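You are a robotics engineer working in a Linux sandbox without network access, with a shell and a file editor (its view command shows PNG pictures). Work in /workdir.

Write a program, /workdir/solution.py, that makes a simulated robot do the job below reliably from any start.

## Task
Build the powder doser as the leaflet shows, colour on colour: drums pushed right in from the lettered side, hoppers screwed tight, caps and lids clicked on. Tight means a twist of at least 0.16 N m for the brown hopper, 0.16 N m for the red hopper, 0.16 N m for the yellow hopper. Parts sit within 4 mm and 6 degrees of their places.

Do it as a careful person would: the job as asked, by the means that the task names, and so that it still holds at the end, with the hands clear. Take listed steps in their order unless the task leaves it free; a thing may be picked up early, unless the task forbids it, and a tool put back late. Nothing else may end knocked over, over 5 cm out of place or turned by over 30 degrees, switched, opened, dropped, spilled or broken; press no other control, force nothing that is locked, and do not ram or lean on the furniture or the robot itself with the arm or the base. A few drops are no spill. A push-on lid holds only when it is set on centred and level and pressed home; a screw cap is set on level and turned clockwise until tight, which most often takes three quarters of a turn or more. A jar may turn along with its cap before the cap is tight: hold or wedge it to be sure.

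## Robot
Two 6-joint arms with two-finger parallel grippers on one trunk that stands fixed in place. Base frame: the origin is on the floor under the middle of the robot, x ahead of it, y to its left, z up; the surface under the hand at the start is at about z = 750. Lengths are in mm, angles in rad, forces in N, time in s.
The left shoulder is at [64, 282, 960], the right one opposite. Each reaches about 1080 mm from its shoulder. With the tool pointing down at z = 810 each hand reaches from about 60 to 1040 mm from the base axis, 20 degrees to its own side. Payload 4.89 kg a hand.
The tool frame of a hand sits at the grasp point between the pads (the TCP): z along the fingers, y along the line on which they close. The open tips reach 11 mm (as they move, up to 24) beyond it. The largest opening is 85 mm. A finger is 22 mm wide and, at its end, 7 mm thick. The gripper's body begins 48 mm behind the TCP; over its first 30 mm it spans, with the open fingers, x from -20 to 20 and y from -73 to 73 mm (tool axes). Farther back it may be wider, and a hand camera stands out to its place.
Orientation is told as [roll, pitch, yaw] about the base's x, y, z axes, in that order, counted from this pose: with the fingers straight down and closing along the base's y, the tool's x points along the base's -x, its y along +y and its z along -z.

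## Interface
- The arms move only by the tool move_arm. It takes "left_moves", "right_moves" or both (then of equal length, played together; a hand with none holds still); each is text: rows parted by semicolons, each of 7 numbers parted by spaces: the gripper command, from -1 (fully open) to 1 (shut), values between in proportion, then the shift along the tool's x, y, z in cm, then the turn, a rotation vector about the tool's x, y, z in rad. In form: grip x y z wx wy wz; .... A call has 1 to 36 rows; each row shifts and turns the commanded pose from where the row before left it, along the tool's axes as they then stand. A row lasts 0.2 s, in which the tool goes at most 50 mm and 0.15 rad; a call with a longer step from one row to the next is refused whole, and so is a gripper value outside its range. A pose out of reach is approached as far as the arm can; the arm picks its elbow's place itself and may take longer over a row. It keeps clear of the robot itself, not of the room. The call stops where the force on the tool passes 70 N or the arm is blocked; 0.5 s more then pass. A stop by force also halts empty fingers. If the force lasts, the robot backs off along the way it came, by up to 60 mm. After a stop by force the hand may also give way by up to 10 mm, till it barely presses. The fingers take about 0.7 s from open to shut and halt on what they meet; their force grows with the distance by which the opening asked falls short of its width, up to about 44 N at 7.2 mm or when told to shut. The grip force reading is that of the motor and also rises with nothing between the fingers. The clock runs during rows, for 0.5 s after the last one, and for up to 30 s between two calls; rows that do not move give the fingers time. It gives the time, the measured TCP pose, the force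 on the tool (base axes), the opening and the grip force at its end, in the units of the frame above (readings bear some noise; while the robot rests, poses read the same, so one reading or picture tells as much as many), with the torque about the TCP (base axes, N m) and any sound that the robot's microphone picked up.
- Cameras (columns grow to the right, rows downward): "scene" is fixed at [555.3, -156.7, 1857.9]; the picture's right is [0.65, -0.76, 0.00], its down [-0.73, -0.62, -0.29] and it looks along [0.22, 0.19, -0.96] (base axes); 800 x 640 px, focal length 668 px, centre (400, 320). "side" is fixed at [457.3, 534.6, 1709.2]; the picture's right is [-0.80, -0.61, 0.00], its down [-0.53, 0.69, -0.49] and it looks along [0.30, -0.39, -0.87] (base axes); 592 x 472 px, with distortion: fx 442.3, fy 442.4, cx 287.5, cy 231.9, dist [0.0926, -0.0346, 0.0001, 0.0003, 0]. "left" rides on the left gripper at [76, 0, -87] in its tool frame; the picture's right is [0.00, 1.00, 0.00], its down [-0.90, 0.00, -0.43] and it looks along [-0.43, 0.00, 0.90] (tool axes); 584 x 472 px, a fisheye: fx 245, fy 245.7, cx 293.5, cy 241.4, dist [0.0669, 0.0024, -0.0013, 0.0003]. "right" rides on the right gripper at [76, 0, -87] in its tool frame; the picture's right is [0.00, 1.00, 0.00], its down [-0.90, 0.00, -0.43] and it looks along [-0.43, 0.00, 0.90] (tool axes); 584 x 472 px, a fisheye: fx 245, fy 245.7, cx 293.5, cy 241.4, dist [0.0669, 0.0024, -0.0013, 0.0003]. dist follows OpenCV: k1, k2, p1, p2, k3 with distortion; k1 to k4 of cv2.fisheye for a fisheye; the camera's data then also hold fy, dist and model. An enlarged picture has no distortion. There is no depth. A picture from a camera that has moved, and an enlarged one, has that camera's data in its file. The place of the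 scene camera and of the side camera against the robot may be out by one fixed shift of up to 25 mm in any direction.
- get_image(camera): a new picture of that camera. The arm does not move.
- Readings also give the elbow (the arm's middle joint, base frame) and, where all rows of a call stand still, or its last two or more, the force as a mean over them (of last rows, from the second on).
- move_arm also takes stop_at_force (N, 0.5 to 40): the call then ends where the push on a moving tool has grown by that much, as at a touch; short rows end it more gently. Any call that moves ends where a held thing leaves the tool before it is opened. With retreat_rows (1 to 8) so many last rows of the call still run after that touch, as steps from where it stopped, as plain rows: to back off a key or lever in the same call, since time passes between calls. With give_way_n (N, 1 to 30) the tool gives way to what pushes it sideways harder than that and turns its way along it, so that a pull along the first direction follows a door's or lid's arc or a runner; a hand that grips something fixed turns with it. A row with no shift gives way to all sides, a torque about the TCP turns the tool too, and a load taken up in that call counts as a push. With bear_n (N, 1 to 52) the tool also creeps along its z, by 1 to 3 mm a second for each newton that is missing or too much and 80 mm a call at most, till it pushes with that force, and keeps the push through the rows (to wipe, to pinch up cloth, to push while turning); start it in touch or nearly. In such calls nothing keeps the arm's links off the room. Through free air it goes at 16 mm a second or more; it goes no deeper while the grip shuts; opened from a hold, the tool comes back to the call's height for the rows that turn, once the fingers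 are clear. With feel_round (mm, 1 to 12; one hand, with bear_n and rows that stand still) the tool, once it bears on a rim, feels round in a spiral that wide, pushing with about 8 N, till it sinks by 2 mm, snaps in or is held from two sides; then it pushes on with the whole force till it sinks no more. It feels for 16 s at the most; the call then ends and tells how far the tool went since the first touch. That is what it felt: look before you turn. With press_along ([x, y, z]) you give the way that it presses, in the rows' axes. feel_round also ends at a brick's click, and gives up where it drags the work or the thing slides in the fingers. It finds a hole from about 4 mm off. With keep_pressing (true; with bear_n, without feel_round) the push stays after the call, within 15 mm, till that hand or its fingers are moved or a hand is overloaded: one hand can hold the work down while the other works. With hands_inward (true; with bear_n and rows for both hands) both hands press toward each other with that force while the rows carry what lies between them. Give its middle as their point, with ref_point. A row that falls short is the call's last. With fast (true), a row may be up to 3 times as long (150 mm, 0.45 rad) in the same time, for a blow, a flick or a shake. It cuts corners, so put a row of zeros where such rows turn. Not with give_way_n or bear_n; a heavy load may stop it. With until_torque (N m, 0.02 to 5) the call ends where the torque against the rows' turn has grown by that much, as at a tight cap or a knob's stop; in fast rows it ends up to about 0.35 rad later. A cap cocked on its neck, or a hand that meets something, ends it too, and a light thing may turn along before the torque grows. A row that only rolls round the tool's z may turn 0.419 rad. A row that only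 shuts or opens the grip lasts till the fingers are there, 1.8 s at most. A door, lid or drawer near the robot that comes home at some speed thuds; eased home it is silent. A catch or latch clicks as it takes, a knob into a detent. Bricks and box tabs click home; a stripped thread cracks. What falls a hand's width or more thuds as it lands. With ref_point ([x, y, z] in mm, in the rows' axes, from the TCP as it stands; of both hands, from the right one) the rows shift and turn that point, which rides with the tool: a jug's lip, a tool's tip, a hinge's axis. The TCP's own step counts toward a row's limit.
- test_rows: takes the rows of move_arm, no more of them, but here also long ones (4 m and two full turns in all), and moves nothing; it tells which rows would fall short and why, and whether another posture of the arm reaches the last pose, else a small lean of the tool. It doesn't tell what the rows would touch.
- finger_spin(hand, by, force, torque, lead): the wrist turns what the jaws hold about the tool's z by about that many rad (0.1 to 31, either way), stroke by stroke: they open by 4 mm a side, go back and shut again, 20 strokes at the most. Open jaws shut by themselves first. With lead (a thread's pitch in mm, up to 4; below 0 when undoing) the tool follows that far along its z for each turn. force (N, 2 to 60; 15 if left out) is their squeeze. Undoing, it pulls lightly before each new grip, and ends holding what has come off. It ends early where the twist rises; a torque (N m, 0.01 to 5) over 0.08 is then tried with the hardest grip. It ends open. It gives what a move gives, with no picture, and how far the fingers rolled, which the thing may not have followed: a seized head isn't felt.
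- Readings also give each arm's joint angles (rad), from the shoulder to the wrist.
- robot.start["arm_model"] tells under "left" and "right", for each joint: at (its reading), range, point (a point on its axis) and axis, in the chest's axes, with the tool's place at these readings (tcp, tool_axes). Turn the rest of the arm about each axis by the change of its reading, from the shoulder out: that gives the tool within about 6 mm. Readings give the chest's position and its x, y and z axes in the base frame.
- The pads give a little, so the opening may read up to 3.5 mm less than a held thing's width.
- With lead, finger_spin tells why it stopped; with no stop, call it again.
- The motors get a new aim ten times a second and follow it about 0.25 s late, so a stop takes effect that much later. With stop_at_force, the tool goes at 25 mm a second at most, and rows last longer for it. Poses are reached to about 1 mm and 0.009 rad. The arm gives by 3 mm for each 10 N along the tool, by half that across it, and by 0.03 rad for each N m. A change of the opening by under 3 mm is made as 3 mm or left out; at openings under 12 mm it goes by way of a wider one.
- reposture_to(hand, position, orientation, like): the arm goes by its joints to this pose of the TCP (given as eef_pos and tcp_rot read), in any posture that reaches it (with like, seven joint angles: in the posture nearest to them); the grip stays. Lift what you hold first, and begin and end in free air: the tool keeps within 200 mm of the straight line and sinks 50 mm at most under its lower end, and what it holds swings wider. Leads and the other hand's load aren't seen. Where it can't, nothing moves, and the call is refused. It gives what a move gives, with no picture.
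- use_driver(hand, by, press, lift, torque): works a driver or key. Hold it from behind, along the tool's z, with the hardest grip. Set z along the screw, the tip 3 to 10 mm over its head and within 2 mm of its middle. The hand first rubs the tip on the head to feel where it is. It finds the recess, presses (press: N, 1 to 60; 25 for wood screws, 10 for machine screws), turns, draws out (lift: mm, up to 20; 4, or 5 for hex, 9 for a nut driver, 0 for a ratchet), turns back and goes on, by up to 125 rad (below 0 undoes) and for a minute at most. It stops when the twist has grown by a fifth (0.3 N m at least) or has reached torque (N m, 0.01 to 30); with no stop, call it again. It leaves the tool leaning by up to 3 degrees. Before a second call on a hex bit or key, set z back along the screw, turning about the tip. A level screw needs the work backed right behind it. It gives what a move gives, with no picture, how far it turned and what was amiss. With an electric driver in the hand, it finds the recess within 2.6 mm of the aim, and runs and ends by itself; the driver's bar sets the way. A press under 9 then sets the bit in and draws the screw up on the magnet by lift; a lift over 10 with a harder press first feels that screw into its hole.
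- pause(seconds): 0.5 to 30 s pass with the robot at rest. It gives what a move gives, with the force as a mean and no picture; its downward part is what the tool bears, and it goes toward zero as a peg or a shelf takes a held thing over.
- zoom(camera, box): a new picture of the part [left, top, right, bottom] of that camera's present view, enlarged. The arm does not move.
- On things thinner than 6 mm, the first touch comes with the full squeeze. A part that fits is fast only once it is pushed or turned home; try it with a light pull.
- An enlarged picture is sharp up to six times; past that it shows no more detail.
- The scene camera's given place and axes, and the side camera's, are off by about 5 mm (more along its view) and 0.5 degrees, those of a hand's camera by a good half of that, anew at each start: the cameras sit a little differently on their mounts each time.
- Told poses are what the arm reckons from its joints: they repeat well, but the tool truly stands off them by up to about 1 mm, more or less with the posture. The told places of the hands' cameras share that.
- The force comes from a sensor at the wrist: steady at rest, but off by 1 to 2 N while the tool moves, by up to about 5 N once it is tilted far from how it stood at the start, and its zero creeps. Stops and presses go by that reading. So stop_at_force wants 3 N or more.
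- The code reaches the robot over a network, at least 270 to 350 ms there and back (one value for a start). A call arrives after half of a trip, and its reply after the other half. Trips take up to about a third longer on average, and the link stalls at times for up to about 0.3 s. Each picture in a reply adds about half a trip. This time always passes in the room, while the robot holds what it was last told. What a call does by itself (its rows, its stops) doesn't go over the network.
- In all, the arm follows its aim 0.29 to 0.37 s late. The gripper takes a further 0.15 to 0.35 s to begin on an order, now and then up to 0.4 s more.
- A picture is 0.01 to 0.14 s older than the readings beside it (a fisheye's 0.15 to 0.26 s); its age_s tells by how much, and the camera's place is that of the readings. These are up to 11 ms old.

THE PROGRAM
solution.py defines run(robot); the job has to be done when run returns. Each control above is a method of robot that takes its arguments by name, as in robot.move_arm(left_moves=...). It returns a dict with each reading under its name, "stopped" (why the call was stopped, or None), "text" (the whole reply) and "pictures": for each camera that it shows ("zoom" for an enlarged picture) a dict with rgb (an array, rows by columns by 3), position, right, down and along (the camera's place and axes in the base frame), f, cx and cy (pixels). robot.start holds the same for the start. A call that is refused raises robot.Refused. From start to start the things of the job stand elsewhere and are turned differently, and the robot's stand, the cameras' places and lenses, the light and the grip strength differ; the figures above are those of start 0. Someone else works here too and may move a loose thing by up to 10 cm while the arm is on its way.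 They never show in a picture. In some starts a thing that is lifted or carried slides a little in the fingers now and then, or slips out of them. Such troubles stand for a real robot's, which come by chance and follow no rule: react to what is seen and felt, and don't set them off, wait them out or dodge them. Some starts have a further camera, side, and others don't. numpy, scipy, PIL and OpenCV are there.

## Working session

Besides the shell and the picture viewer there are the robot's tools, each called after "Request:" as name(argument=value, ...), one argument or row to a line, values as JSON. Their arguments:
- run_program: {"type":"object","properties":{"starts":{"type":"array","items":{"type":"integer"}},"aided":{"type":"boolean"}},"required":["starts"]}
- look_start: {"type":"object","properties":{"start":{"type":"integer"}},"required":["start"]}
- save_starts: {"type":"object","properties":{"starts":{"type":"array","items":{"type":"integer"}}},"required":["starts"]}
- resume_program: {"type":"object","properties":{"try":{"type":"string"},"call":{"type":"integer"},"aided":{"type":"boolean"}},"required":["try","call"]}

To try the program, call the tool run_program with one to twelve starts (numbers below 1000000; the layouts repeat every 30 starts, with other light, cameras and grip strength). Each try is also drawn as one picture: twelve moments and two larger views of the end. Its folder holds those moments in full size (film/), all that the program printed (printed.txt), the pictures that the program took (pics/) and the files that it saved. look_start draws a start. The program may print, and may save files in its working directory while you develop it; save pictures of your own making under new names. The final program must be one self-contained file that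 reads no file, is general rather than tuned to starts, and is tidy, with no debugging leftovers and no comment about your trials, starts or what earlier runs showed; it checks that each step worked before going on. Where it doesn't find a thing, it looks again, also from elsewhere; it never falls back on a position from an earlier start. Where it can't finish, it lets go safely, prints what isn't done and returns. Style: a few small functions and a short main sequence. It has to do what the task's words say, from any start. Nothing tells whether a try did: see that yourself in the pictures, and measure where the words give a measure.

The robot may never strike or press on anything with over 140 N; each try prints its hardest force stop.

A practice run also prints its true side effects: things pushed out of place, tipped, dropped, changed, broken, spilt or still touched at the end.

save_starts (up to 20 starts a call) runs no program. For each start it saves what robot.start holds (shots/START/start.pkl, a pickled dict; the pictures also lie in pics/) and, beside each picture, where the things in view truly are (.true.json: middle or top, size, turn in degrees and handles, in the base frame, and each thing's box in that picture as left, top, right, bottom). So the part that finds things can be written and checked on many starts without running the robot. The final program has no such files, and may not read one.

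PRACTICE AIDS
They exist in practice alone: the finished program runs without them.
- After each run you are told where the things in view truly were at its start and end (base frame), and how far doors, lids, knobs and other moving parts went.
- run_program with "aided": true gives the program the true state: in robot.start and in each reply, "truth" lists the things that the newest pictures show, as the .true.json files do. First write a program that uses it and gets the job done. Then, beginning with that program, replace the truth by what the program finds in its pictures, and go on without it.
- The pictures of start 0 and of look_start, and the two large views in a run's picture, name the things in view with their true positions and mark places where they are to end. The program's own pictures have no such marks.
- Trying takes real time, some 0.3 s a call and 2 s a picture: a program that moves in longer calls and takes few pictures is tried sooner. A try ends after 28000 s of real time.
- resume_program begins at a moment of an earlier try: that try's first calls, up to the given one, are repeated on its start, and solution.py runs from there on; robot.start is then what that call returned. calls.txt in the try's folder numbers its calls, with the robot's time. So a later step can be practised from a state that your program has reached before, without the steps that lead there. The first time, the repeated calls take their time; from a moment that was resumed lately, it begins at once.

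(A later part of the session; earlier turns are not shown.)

Request:
run_program(
  starts=[51,53,57,58,62,68,69,70,73,61],
  aided=false,
)

```text
start 51: the program ran to its end; ended at 2654 s after 1106 calls; force stops 0; side effects: none; picture: runs/043_start51/film.png
truly, at the start (base frame, mm): doser plinth middle [767.0, -94.0, 758.0], turned -92.0 degrees; doser bridge middle [875.0, -100.0, 758.0], turned -90.0 degrees; beech upright middle [855.0, 115.0, 813.0], turned -90.0 degrees; beech upright middle [867.0, -320.0, 813.0], turned -92.0 degrees; portion cup middle [899.0, 178.0, 776.0], turned -79.0 degrees; brown valve housing middle [812.0, 316.0, 789.0], turned -38.0 degrees; dosing drum middle [687.0, 274.0, 772.0], turned -79.0 degrees; portion cup middle [621.0, 62.0, 768.0], turned -93.0 degrees; red valve housing middle [792.0, -323.0, 789.0], turned -92.0 degrees; dosing drum middle [665.0, -394.0, 776.0], turned -92.0 degrees; portion cup middle [823.0, -397.0, 778.0], turned -8.0 degrees; yellow valve housing middle [637.0, -203.0, 779.0], turned -152.0 degrees; dosing drum middle [663.0, -444.0, 776.0], turned -92.0 degrees; black locking cap middle [907.0, 258.0, 758.0], turned 34.0 degrees; black locking cap middle [908.0, -433.0, 763.0], turned -34.0 degrees; brown hopper middle [874.0, 382.0, 778.0], turned 135.0 degrees
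truly, at the end (base frame, mm): doser plinth middle [767.0, -94.0, 758.0], turned -92.0 degrees; doser bridge middle [767.0, -95.0, 844.0], turned -92.0 degrees; beech upright middle [773.0, 50.0, 809.0], turned -92.0 degrees; beech upright middle [760.0, -240.0, 809.0], turned -92.0 degrees; portion cup middle [770.0, -9.0, 774.0], turned -114.0 degrees; brown valve housing middle [770.0, -10.0, 866.0], turned -93.0 degrees; dosing drum middle [758.0, -10.0, 868.0], turned 87.0 degrees; portion cup middle [767.0, -95.0, 774.0], turned -119.0 degrees; red valve housing middle [767.0, -95.0, 866.0], turned -94.0 degrees; dosing drum middle [756.0, -94.0, 868.0], turned -94.0 degrees; portion cup middle [763.0, -179.0, 774.0], turned 73.0 degrees; yellow valve housing middle [763.0, -180.0, 866.0], turned -92.0 degrees; dosing drum middle [752.0, -179.0, 868.0], turned -92.0 degrees; black locking cap middle [773.0, 50.0, 861.0], turned 41.0 degrees; black locking cap middle [760.0, -240.0, 861.0], turned -5.0 degrees; brown hopper middle [770.0, -10.0, 925.0], turned -63.0 degrees
Mishap: the drum slipped out of the fingers
Mishap: the fingers met something on their way to the drum
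Mishap: the fingers met something on their way to the drum
Mishap: the brown hopper slipped out of the fingers
The doser is built.

start 53: the program ran to its end; ended at 783 s after 385 calls; force stops 0; side effects: none; picture: runs/043_start53/film.png
truly, at the start (base frame, mm): doser plinth middle [760.0, -98.0, 758.0], turned -92.0 degrees; doser bridge middle [869.0, -97.0, 758.0], turned -90.0 degrees; beech upright middle [855.0, 115.0, 813.0], turned -90.0 degrees; beech upright middle [877.0, -310.0, 813.0], turned -89.0 degrees; portion cup middle [624.0, -129.0, 768.0], turned 61.0 degrees; brown valve housing middle [926.0, 158.0, 779.0], turned 90.0 degrees; dosing drum middle [640.0, 294.0, 772.0], turned -55.0 degrees; portion cup middle [856.0, 180.0, 778.0], turned -69.0 degrees; red valve housing middle [800.0, -386.0, 789.0], turned -87.0 degrees; dosing drum middle [558.0, -370.0, 762.0], turned 51.0 degrees; portion cup middle [680.0, -340.0, 778.0], turned 14.0 degrees; yellow valve housing middle [930.0, -371.0, 779.0], turned -96.0 degrees; dosing drum middle [679.0, -443.0, 776.0], turned -89.0 degrees; black locking cap middle [928.0, 249.0, 758.0], turned -132.0 degrees; black locking cap middle [909.0, -422.0, 768.0], turned 16.0 degrees; brown hopper middle [948.0, 305.0, 778.0], turned -64.0 degrees
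truly, at the end (base frame, mm): doser plinth middle [760.0, -98.0, 758.0], turned -92.0 degrees; doser bridge middle [761.0, -98.0, 844.0], turned -92.0 degrees; beech upright middle [765.0, 47.0, 809.0], turned -92.0 degrees; beech upright middle [756.0, -243.0, 809.0], turned -91.0 degrees; portion cup middle [760.0, -99.0, 774.0], turned 67.0 degrees; brown valve housing middle [926.0, 158.0, 779.0], turned 90.0 degrees; dosing drum middle [640.0, 294.0, 772.0], turned -55.0 degrees; portion cup middle [763.0, -12.0, 774.0], turned -32.0 degrees; red valve housing middle [800.0, -386.0, 789.0], turned -87.0 degrees; dosing drum middle [558.0, -370.0, 762.0], turned 51.0 degrees; portion cup middle [757.0, -184.0, 774.0], turned 42.0 degrees; yellow valve housing middle [930.0, -371.0, 779.0], turned -96.0 degrees; dosing drum middle [679.0, -443.0, 776.0], turned -89.0 degrees; black locking cap middle [935.0, 241.0, 758.0], turned -132.0 degrees; black locking cap middle [909.0, -422.0, 768.0], turned 16.0 degrees; brown hopper middle [948.0, 305.0, 778.0], turned -64.0 degrees
Mishap: the fingers missed the cap and shut to 0 mm
Mishap: something slipped in the left hand
Mishap: the fingers missed the cap and shut to 0 mm
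Mishap: something slipped in the left hand
Mishap: the fingers missed the cap and shut to 0 mm
Mishap: something slipped in the left hand
Mishap: there is no safe way to get at it
Mishap: the fingers missed the cap and shut to 0 mm
Mishap: something slipped in the left hand
Not done: cap, cap, red housing, brown housing, yellow housing, drum, drum, drum, red hopper, brown hopper, yellow hopper, red lid, brown lid, yellow lid

start 57: the program ran to its end; ended at 2628 s after 1072 calls; force stops 0; side effects: none; picture: runs/043_start57/film.png
truly, at the start (base frame, mm): doser plinth middle [807.0, -45.0, 758.0], turned -87.0 degrees; doser bridge middle [924.0, -60.0, 758.0], turned -89.0 degrees; beech upright middle [911.0, 185.0, 813.0], turned -87.0 degrees; beech upright middle [905.0, -265.0, 813.0], turned -90.0 degrees; portion cup middle [637.0, 97.0, 768.0], turned 28.0 degrees; brown valve housing middle [671.0, 312.0, 789.0], turned 110.0 degrees; dosing drum middle [754.0, 251.0, 772.0], turned 180.0 degrees; portion cup middle [762.0, 365.0, 778.0], turned 169.0 degrees; red valve housing middle [700.0, -186.0, 779.0], turned 95.0 degrees; dosing drum middle [705.0, -345.0, 776.0], turned -90.0 degrees; portion cup middle [957.0, -386.0, 773.0], turned 67.0 degrees; yellow valve housing middle [634.0, -371.0, 779.0], turned 28.0 degrees; dosing drum middle [705.0, -395.0, 776.0], turned -90.0 degrees; black locking cap middle [930.0, 304.0, 768.0], turned 72.0 degrees; black locking cap middle [990.0, -303.0, 758.0], turned 108.0 degrees; brown hopper middle [946.0, 366.0, 786.0], turned 3.0 degrees
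truly, at the end (base frame, mm): doser plinth middle [805.0, -46.0, 758.0], turned -86.0 degrees; doser bridge middle [806.0, -45.0, 844.0], turned -86.0 degrees; beech upright middle [796.0, 99.0, 809.0], turned -86.0 degrees; beech upright middle [815.0, -190.0, 809.0], turned -86.0 degrees; portion cup middle [806.0, -45.0, 774.0], turned 122.0 degrees; brown valve housing middle [801.0, 39.0, 866.0], turned -87.0 degrees; dosing drum middle [789.0, 39.0, 868.0], turned -87.0 degrees; portion cup middle [801.0, 40.0, 774.0], turned 130.0 degrees; red valve housing middle [806.0, -45.0, 866.0], turned -85.0 degrees; dosing drum middle [794.0, -46.0, 868.0], turned -85.0 degrees; portion cup middle [810.0, -131.0, 774.0], turned 40.0 degrees; yellow valve housing middle [812.0, -130.0, 866.0], turned -86.0 degrees; dosing drum middle [801.0, -131.0, 868.0], turned -86.0 degrees; black locking cap middle [796.0, 99.0, 861.0], turned 118.0 degrees; black locking cap middle [815.0, -190.0, 861.0], turned 7.0 degrees; brown hopper middle [801.0, 39.0, 925.0], turned -5.0 degrees
The doser is built.

start 58: the program ran to its end; ended at 2387 s after 984 calls; force stops 0; side effects: none; picture: runs/043_start58/film.png
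truly, at the start (base frame, mm): doser plinth middle [779.0, -47.0, 758.0], turned -97.0 degrees; doser bridge middle [928.0, -56.0, 758.0], turned -90.0 degrees; beech upright middle [905.0, 165.0, 813.0], turned -90.0 degrees; beech upright middle [905.0, -265.0, 813.0], turned -90.0 degrees; portion cup middle [639.0, -2.0, 768.0], turned -157.0 degrees; brown valve housing middle [908.0, 386.0, 789.0], turned -90.0 degrees; dosing drum middle [705.0, 260.0, 776.0], turned -90.0 degrees; portion cup middle [633.0, 163.0, 768.0], turned -173.0 degrees; red valve housing middle [624.0, -391.0, 779.0], turned -33.0 degrees; dosing drum middle [741.0, -320.0, 772.0], turned -177.0 degrees; portion cup middle [619.0, -263.0, 768.0], turned -170.0 degrees; yellow valve housing middle [1000.0, -481.0, 772.0], turned 57.0 degrees; dosing drum middle [705.0, -395.0, 776.0], turned -90.0 degrees; black locking cap middle [933.0, 257.0, 768.0], turned 76.0 degrees; black locking cap middle [986.0, -359.0, 758.0], turned 130.0 degrees; brown hopper middle [836.0, 371.0, 788.0], turned 7.0 degrees
truly, at the end (base frame, mm): doser plinth middle [779.0, -47.0, 758.0], turned -97.0 degrees; doser bridge middle [779.0, -47.0, 844.0], turned -96.0 degrees; beech upright middle [796.0, 97.0, 809.0], turned -96.0 degrees; beech upright middle [762.0, -191.0, 809.0], turned -97.0 degrees; portion cup middle [779.0, -47.0, 774.0], turned -159.0 degrees; brown valve housing middle [788.0, 37.0, 866.0], turned -97.0 degrees; dosing drum middle [775.0, 39.0, 868.0], turned -97.0 degrees; portion cup middle [788.0, 38.0, 774.0], turned 176.0 degrees; red valve housing middle [780.0, -47.0, 866.0], turned -96.0 degrees; dosing drum middle [768.0, -46.0, 868.0], turned -96.0 degrees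; portion cup middle [770.0, -132.0, 774.0], turned -142.0 degrees; yellow valve housing middle [770.0, -132.0, 866.0], turned -96.0 degrees; dosing drum middle [758.0, -131.0, 868.0], turned -96.0 degrees; black locking cap middle [796.0, 97.0, 861.0], turned 46.0 degrees; black locking cap middle [762.0, -191.0, 861.0], turned 176.0 degrees; brown hopper middle [788.0, 37.0, 925.0], turned 13.0 degrees
Mishap: the brown hopper is not where it was
The doser is built.

start 62: the program ran to its end; ended at 2729 s after 1127 calls; force stops 0; side effects: none; picture: runs/043_start62/film.png
truly, at the start (base frame, mm): doser plinth middle [833.0, -54.0, 758.0], turned -88.0 degrees; doser bridge middle [968.0, -53.0, 758.0], turned -93.0 degrees; beech upright middle [946.0, 168.0, 813.0], turned -93.0 degrees; beech upright middle [955.0, -265.0, 813.0], turned -90.0 degrees; portion cup middle [692.0, 152.0, 773.0], turned 56.0 degrees; brown valve housing middle [880.0, 162.0, 789.0], turned 98.0 degrees; dosing drum middle [751.0, 273.0, 776.0], turned -93.0 degrees; portion cup middle [966.0, 234.0, 778.0], turned 101.0 degrees; red valve housing middle [666.0, -456.0, 779.0], turned 15.0 degrees; dosing drum middle [653.0, -316.0, 762.0], turned -177.0 degrees; portion cup middle [679.0, -183.0, 768.0], turned -65.0 degrees; yellow valve housing middle [1024.0, -344.0, 779.0], turned 168.0 degrees; dosing drum middle [679.0, -365.0, 762.0], turned -42.0 degrees; black locking cap middle [899.0, 341.0, 768.0], turned -118.0 degrees; black locking cap middle [905.0, -362.0, 768.0], turned -163.0 degrees; brown hopper middle [1086.0, 393.0, 778.0], turned 14.0 degrees
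truly, at the end (base frame, mm): doser plinth middle [809.0, -55.0, 758.0], turned -89.0 degrees; doser bridge middle [810.0, -54.0, 844.0], turned -89.0 degrees; beech upright middle [806.0, 91.0, 809.0], turned -89.0 degrees; beech upright middle [813.0, -199.0, 809.0], turned -89.0 degrees; portion cup middle [809.0, -56.0, 774.0], turned 129.0 degrees; brown valve housing middle [808.0, 30.0, 866.0], turned -89.0 degrees; dosing drum middle [794.0, 30.0, 868.0], turned -89.0 degrees; portion cup middle [807.0, 31.0, 774.0], turned 147.0 degrees; red valve housing middle [810.0, -54.0, 866.0], turned -89.0 degrees; dosing drum middle [798.0, -54.0, 868.0], turned -89.0 degrees; portion cup middle [812.0, -139.0, 774.0], turned -43.0 degrees; yellow valve housing middle [813.0, -139.0, 866.0], turned -89.0 degrees; dosing drum middle [801.0, -139.0, 868.0], turned -89.0 degrees; black locking cap middle [806.0, 91.0, 861.0], turned 172.0 degrees; black locking cap middle [813.0, -199.0, 861.0], turned -115.0 degrees; brown hopper middle [808.0, 30.0, 925.0], turned -167.0 degrees
The doser is built.

start 68: the program ran to its end; ended at 815 s after 406 calls; force stops 0; side effects: none; picture: runs/043_start68/film.png
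truly, at the start (base frame, mm): doser plinth middle [745.0, 100.0, 758.0], turned -90.0 degrees; doser bridge middle [874.0, 88.0, 758.0], turned -88.0 degrees; beech upright middle [829.0, 309.0, 813.0], turned -94.0 degrees; beech upright middle [855.0, -115.0, 813.0], turned -90.0 degrees; portion cup middle [617.0, 71.0, 768.0], turned -124.0 degrees; brown valve housing middle [594.0, 169.0, 779.0], turned -20.0 degrees; dosing drum middle [537.0, 470.0, 762.0], turned 111.0 degrees; portion cup middle [686.0, 329.0, 778.0], turned 152.0 degrees; red valve housing middle [576.0, -31.0, 779.0], turned -111.0 degrees; dosing drum middle [555.0, -180.0, 762.0], turned -165.0 degrees; portion cup middle [684.0, -136.0, 778.0], turned -180.0 degrees; yellow valve housing middle [767.0, -353.0, 779.0], turned 89.0 degrees; dosing drum middle [655.0, -245.0, 776.0], turned -90.0 degrees; black locking cap middle [837.0, 433.0, 768.0], turned -94.0 degrees; black locking cap middle [781.0, -145.0, 768.0], turned -100.0 degrees; brown hopper middle [797.0, 523.0, 788.0], turned 116.0 degrees
truly, at the end (base frame, mm): doser plinth middle [745.0, 100.0, 758.0], turned -90.0 degrees; doser bridge middle [874.0, 88.0, 758.0], turned -88.0 degrees; beech upright middle [812.0, 232.0, 769.0], turned 180.0 degrees; beech upright middle [855.0, -115.0, 813.0], turned -90.0 degrees; portion cup middle [745.0, 99.0, 774.0], turned -113.0 degrees; brown valve housing middle [594.0, 169.0, 779.0], turned -20.0 degrees; dosing drum middle [537.0, 470.0, 762.0], turned 111.0 degrees; portion cup middle [745.0, 185.0, 774.0], turned 112.0 degrees; red valve housing middle [576.0, -31.0, 779.0], turned -111.0 degrees; dosing drum middle [555.0, -180.0, 762.0], turned -165.0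 degrees; portion cup middle [745.0, 15.0, 774.0], turned -169.0 degrees; yellow valve housing middle [767.0, -353.0, 779.0], turned 89.0 degrees; dosing drum middle [655.0, -245.0, 776.0], turned -90.0 degrees; black locking cap middle [837.0, 433.0, 768.0], turned -94.0 degrees; black locking cap middle [781.0, -145.0, 768.0], turned -100.0 degrees; brown hopper middle [797.0, 523.0, 788.0], turned 137.0 degrees
Mishap: the upright slipped out of the fingers
Mishap: there is no safe way to get at it
Mishap: there is no safe way to get at it
Mishap: there is no safe way to get at it
Mishap: there is no safe way to get at it
Mishap: there is no safe way to get at it
Mishap: there is no safe way to get at it
Mishap: there is no safe way to get at it
Not done: upright, upright, bridge, cap, cap, red housing, brown housing, yellow housing, drum, drum, drum, red hopper, brown hopper, yellow hopper, red lid, brown lid, yellow lid

start 69: the program ran to its end; ended at 2314 s after 988 calls; force stops 1, the hardest at 70 N; side effects: none; picture: runs/043_start69/film.png
truly, at the start (base frame, mm): doser plinth middle [745.0, 50.0, 758.0], turned -90.0 degrees; doser bridge middle [875.0, 50.0, 758.0], turned -90.0 degrees; beech upright middle [855.0, 265.0, 813.0], turned -90.0 degrees; beech upright middle [855.0, -165.0, 813.0], turned -90.0 degrees; portion cup middle [586.0, 250.0, 768.0], turned -25.0 degrees; brown valve housing middle [743.0, 475.0, 789.0], turned 144.0 degrees; dosing drum middle [666.0, 285.0, 772.0], turned 133.0 degrees; portion cup middle [953.0, 477.0, 768.0], turned 57.0 degrees; red valve housing middle [647.0, -1.0, 779.0], turned 52.0 degrees; dosing drum middle [608.0, -187.0, 768.0], turned 83.0 degrees; portion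 cup middle [764.0, -207.0, 778.0], turned 178.0 degrees; yellow valve housing middle [927.0, -358.0, 779.0], turned -4.0 degrees; dosing drum middle [655.0, -295.0, 776.0], turned -90.0 degrees; black locking cap middle [919.0, 407.0, 758.0], turned -26.0 degrees; black locking cap middle [908.0, -261.0, 761.0], turned 82.0 degrees; brown hopper middle [820.0, 441.0, 788.0], turned -93.0 degrees
truly, at the end (base frame, mm): doser plinth middle [745.0, 50.0, 758.0], turned -90.0 degrees; doser bridge middle [745.0, 50.0, 844.0], turned -90.0 degrees; beech upright middle [745.0, 195.0, 809.0], turned -90.0 degrees; beech upright middle [745.0, -95.0, 809.0], turned -90.0 degrees; portion cup middle [746.0, 50.0, 774.0], turned -30.0 degrees; brown valve housing middle [746.0, 135.0, 866.0], turned -90.0 degrees; dosing drum middle [735.0, 135.0, 868.0], turned -90.0 degrees; portion cup middle [745.0, 135.0, 774.0], turned 46.0 degrees; red valve housing middle [745.0, 50.0, 866.0], turned -91.0 degrees; dosing drum middle [734.0, 50.0, 868.0], turned -91.0 degrees; portion cup middle [746.0, -35.0, 774.0], turned -160.0 degrees; yellow valve housing middle [745.0, -35.0, 866.0], turned -91.0 degrees; dosing drum middle [733.0, -35.0, 868.0], turned -91.0 degrees; black locking cap middle [745.0, 195.0, 861.0], turned -76.0 degrees; black locking cap middle [745.0, -95.0, 861.0], turned 86.0 degrees; brown hopper middle [746.0, 135.0, 925.0], turned -32.0 degrees
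Mishap: the fingers missed the cap and shut to 0 mm
The doser is built.

start 70: the program ran to its end; ended at 2780 s after 1188 calls; force stops 0; side effects: none; picture: runs/043_start70/film.png
truly, at the start (base frame, mm): doser plinth middle [694.0, -53.0, 758.0], turned -85.0 degrees; doser bridge middle [825.0, -50.0, 758.0], turned -90.0 degrees; beech upright middle [808.0, 177.0, 813.0], turned -86.0 degrees; beech upright middle [813.0, -281.0, 813.0], turned -92.0 degrees; portion cup middle [538.0, 40.0, 768.0], turned 4.0 degrees; brown valve housing middle [576.0, 169.0, 789.0], turned 11.0 degrees; dosing drum middle [519.0, 305.0, 762.0], turned -61.0 degrees; portion cup middle [708.0, 413.0, 773.0], turned -64.0 degrees; red valve housing middle [897.0, -434.0, 779.0], turned -152.0 degrees; dosing drum middle [611.0, -354.0, 776.0], turned -92.0 degrees; portion cup middle [534.0, -333.0, 768.0], turned -171.0 degrees; yellow valve housing middle [914.0, -358.0, 779.0], turned -105.0 degrees; dosing drum middle [609.0, -404.0, 776.0], turned -92.0 degrees; black locking cap middle [876.0, 301.0, 758.0], turned -45.0 degrees; black locking cap middle [893.0, -290.0, 758.0], turned 159.0 degrees; brown hopper middle [888.0, 463.0, 778.0], turned 55.0 degrees
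truly, at the end (base frame, mm): doser plinth middle [693.0, -54.0, 758.0], turned -86.0 degrees; doser bridge middle [693.0, -54.0, 844.0], turned -85.0 degrees; beech upright middle [682.0, 91.0, 809.0], turned -86.0 degrees; beech upright middle [704.0, -198.0, 809.0], turned -86.0 degrees; portion cup middle [692.0, -53.0, 774.0], turned -15.0 degrees; brown valve housing middle [687.0, 31.0, 866.0], turned -86.0 degrees; dosing drum middle [674.0, 30.0, 868.0], turned -86.0 degrees; portion cup middle [687.0, 31.0, 774.0], turned -155.0 degrees; red valve housing middle [694.0, -54.0, 866.0], turned -85.0 degrees; dosing drum middle [682.0, -55.0, 868.0], turned -85.0 degrees; portion cup middle [700.0, -138.0, 774.0], turned -127.0 degrees; yellow valve housing middle [700.0, -138.0, 866.0], turned -86.0 degrees; dosing drum middle [689.0, -139.0, 868.0], turned -86.0 degrees; black locking cap middle [682.0, 91.0, 861.0], turned -20.0 degrees; black locking cap middle [704.0, -198.0, 861.0], turned -146.0 degrees; brown hopper middle [687.0, 31.0, 925.0], turned 154.0 degrees
Mishap: the bridge slipped out of the fingers
Mishap: there is no safe way to get at it
Mishap: the yellow housing slipped out of the fingers
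The doser is built.

start 73: the program ran to its end; ended at 1112 s after 508 calls; force stops 0; side effects: none; picture: runs/043_start73/film.png
truly, at the start (base frame, mm): doser plinth middle [755.0, 56.0, 758.0], turned -92.0 degrees; doser bridge middle [868.0, 67.0, 758.0], turned -87.0 degrees; beech upright middle [840.0, 278.0, 813.0], turned -91.0 degrees; beech upright middle [865.0, -156.0, 813.0], turned -90.0 degrees; portion cup middle [606.0, 147.0, 768.0], turned 121.0 degrees; brown valve housing middle [924.0, 467.0, 779.0], turned -19.0 degrees; dosing drum middle [642.0, 376.0, 776.0], turned -91.0 degrees; portion cup middle [723.0, 498.0, 778.0], turned 134.0 degrees; red valve housing middle [589.0, -72.0, 779.0], turned 7.0 degrees; dosing drum middle [611.0, -193.0, 767.0], turned 107.0 degrees; portion cup middle [637.0, 31.0, 768.0], turned 39.0 degrees; yellow valve housing middle [562.0, -311.0, 779.0], turned -64.0 degrees; dosing drum middle [665.0, -286.0, 776.0], turned -90.0 degrees; black locking cap middle [921.0, 415.0, 758.0], turned 119.0 degrees; black locking cap middle [895.0, -193.0, 768.0], turned 56.0 degrees; brown hopper middle [814.0, 450.0, 788.0], turned -179.0 degrees
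truly, at the end (base frame, mm): doser plinth middle [755.0, 56.0, 758.0], turned -92.0 degrees; doser bridge middle [755.0, 56.0, 844.0], turned -92.0 degrees; beech upright middle [760.0, 201.0, 809.0], turned -92.0 degrees; beech upright middle [751.0, -89.0, 809.0], turned -91.0 degrees; portion cup middle [756.0, 56.0, 774.0], turned 116.0 degrees; brown valve housing middle [933.0, 389.0, 772.0], turned -34.0 degrees; dosing drum middle [642.0, 376.0, 776.0], turned -91.0 degrees; portion cup middle [758.0, 140.0, 774.0], turned 107.0 degrees; red valve housing middle [755.0, 56.0, 866.0], turned -91.0 degrees; dosing drum middle [611.0, -193.0, 767.0], turned 107.0 degrees; portion cup middle [753.0, -29.0, 774.0], turned 35.0 degrees; yellow valve housing middle [562.0, -311.0, 779.0], turned -64.0 degrees; dosing drum middle [665.0, -286.0, 776.0], turned -90.0 degrees; black locking cap middle [760.0, 201.0, 861.0], turned 170.0 degrees; black locking cap middle [751.0, -89.0, 861.0], turned 135.0 degrees; brown hopper middle [814.0, 450.0, 788.0], turned -178.0 degrees
Mishap: the fingers met something on their way to the cap
Mishap: the fingers met something on their way to the cap
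Mishap: the brown housing is not where it was
Mishap: there is no safe way to get at it
Mishap: there is no safe way to get at it
Mishap: there is no safe way to get at it
Mishap: there is no safe way to get at it
Mishap: there is no safe way to get at it
Mishap: there is no safe way to get at it
Mishap: there is no safe way to get at it
Not done: brown housing, yellow housing, drum, drum, drum, red hopper, brown hopper, yellow hopper, red lid, brown lid, yellow lid

start 61: the program ran to its end; ended at 2200 s after 922 calls; force stops 0; side effects: none; picture: runs/043_start61/film.png
truly, at the start (base frame, mm): doser plinth middle [795.0, 0.0, 758.0], turned -90.0 degrees; doser bridge middle [916.0, 2.0, 758.0], turned -93.0 degrees; beech upright middle [890.0, 222.0, 813.0], turned -93.0 degrees; beech upright middle [905.0, -215.0, 813.0], turned -90.0 degrees; portion cup middle [880.0, 344.0, 778.0], turned 65.0 degrees; brown valve housing middle [691.0, 55.0, 779.0], turned -37.0 degrees; dosing drum middle [687.0, 356.0, 772.0], turned -94.0 degrees; portion cup middle [960.0, 399.0, 768.0], turned 0.0 degrees; red valve housing middle [625.0, -324.0, 779.0], turned -137.0 degrees; dosing drum middle [662.0, -254.0, 768.0], turned 93.0 degrees; portion cup middle [627.0, -151.0, 768.0], turned -25.0 degrees; yellow valve housing middle [797.0, -219.0, 789.0], turned -174.0 degrees; dosing drum middle [705.0, -345.0, 776.0], turned -90.0 degrees; black locking cap middle [976.0, 317.0, 758.0], turned 128.0 degrees; black locking cap middle [897.0, -328.0, 768.0], turned 106.0 degrees; brown hopper middle [877.0, 437.0, 788.0], turned -17.0 degrees
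truly, at the end (base frame, mm): doser plinth middle [795.0, 0.0, 758.0], turned -90.0 degrees; doser bridge middle [794.0, 0.0, 844.0], turned -90.0 degrees; beech upright middle [795.0, 145.0, 809.0], turned -90.0 degrees; beech upright middle [795.0, -145.0, 809.0], turned -90.0 degrees; portion cup middle [795.0, 1.0, 774.0], turned 50.0 degrees; brown valve housing middle [794.0, 85.0, 866.0], turned -91.0 degrees; dosing drum middle [782.0, 85.0, 868.0], turned -91.0 degrees; portion cup middle [795.0, 85.0, 774.0], turned -34.0 degrees; red valve housing middle [794.0, 0.0, 866.0], turned -91.0 degrees; dosing drum middle [783.0, 0.0, 868.0], turned -91.0 degrees; portion cup middle [795.0, -85.0, 774.0], turned -9.0 degrees; yellow valve housing middle [794.0, -85.0, 866.0], turned -92.0 degrees; dosing drum middle [782.0, -85.0, 868.0], turned -92.0 degrees; black locking cap middle [795.0, 145.0, 861.0], turned 114.0 degrees; black locking cap middle [795.0, -145.0, 861.0], turned 137.0 degrees; brown hopper middle [794.0, 85.0, 925.0], turned -46.0 degrees
The doser is built.
```

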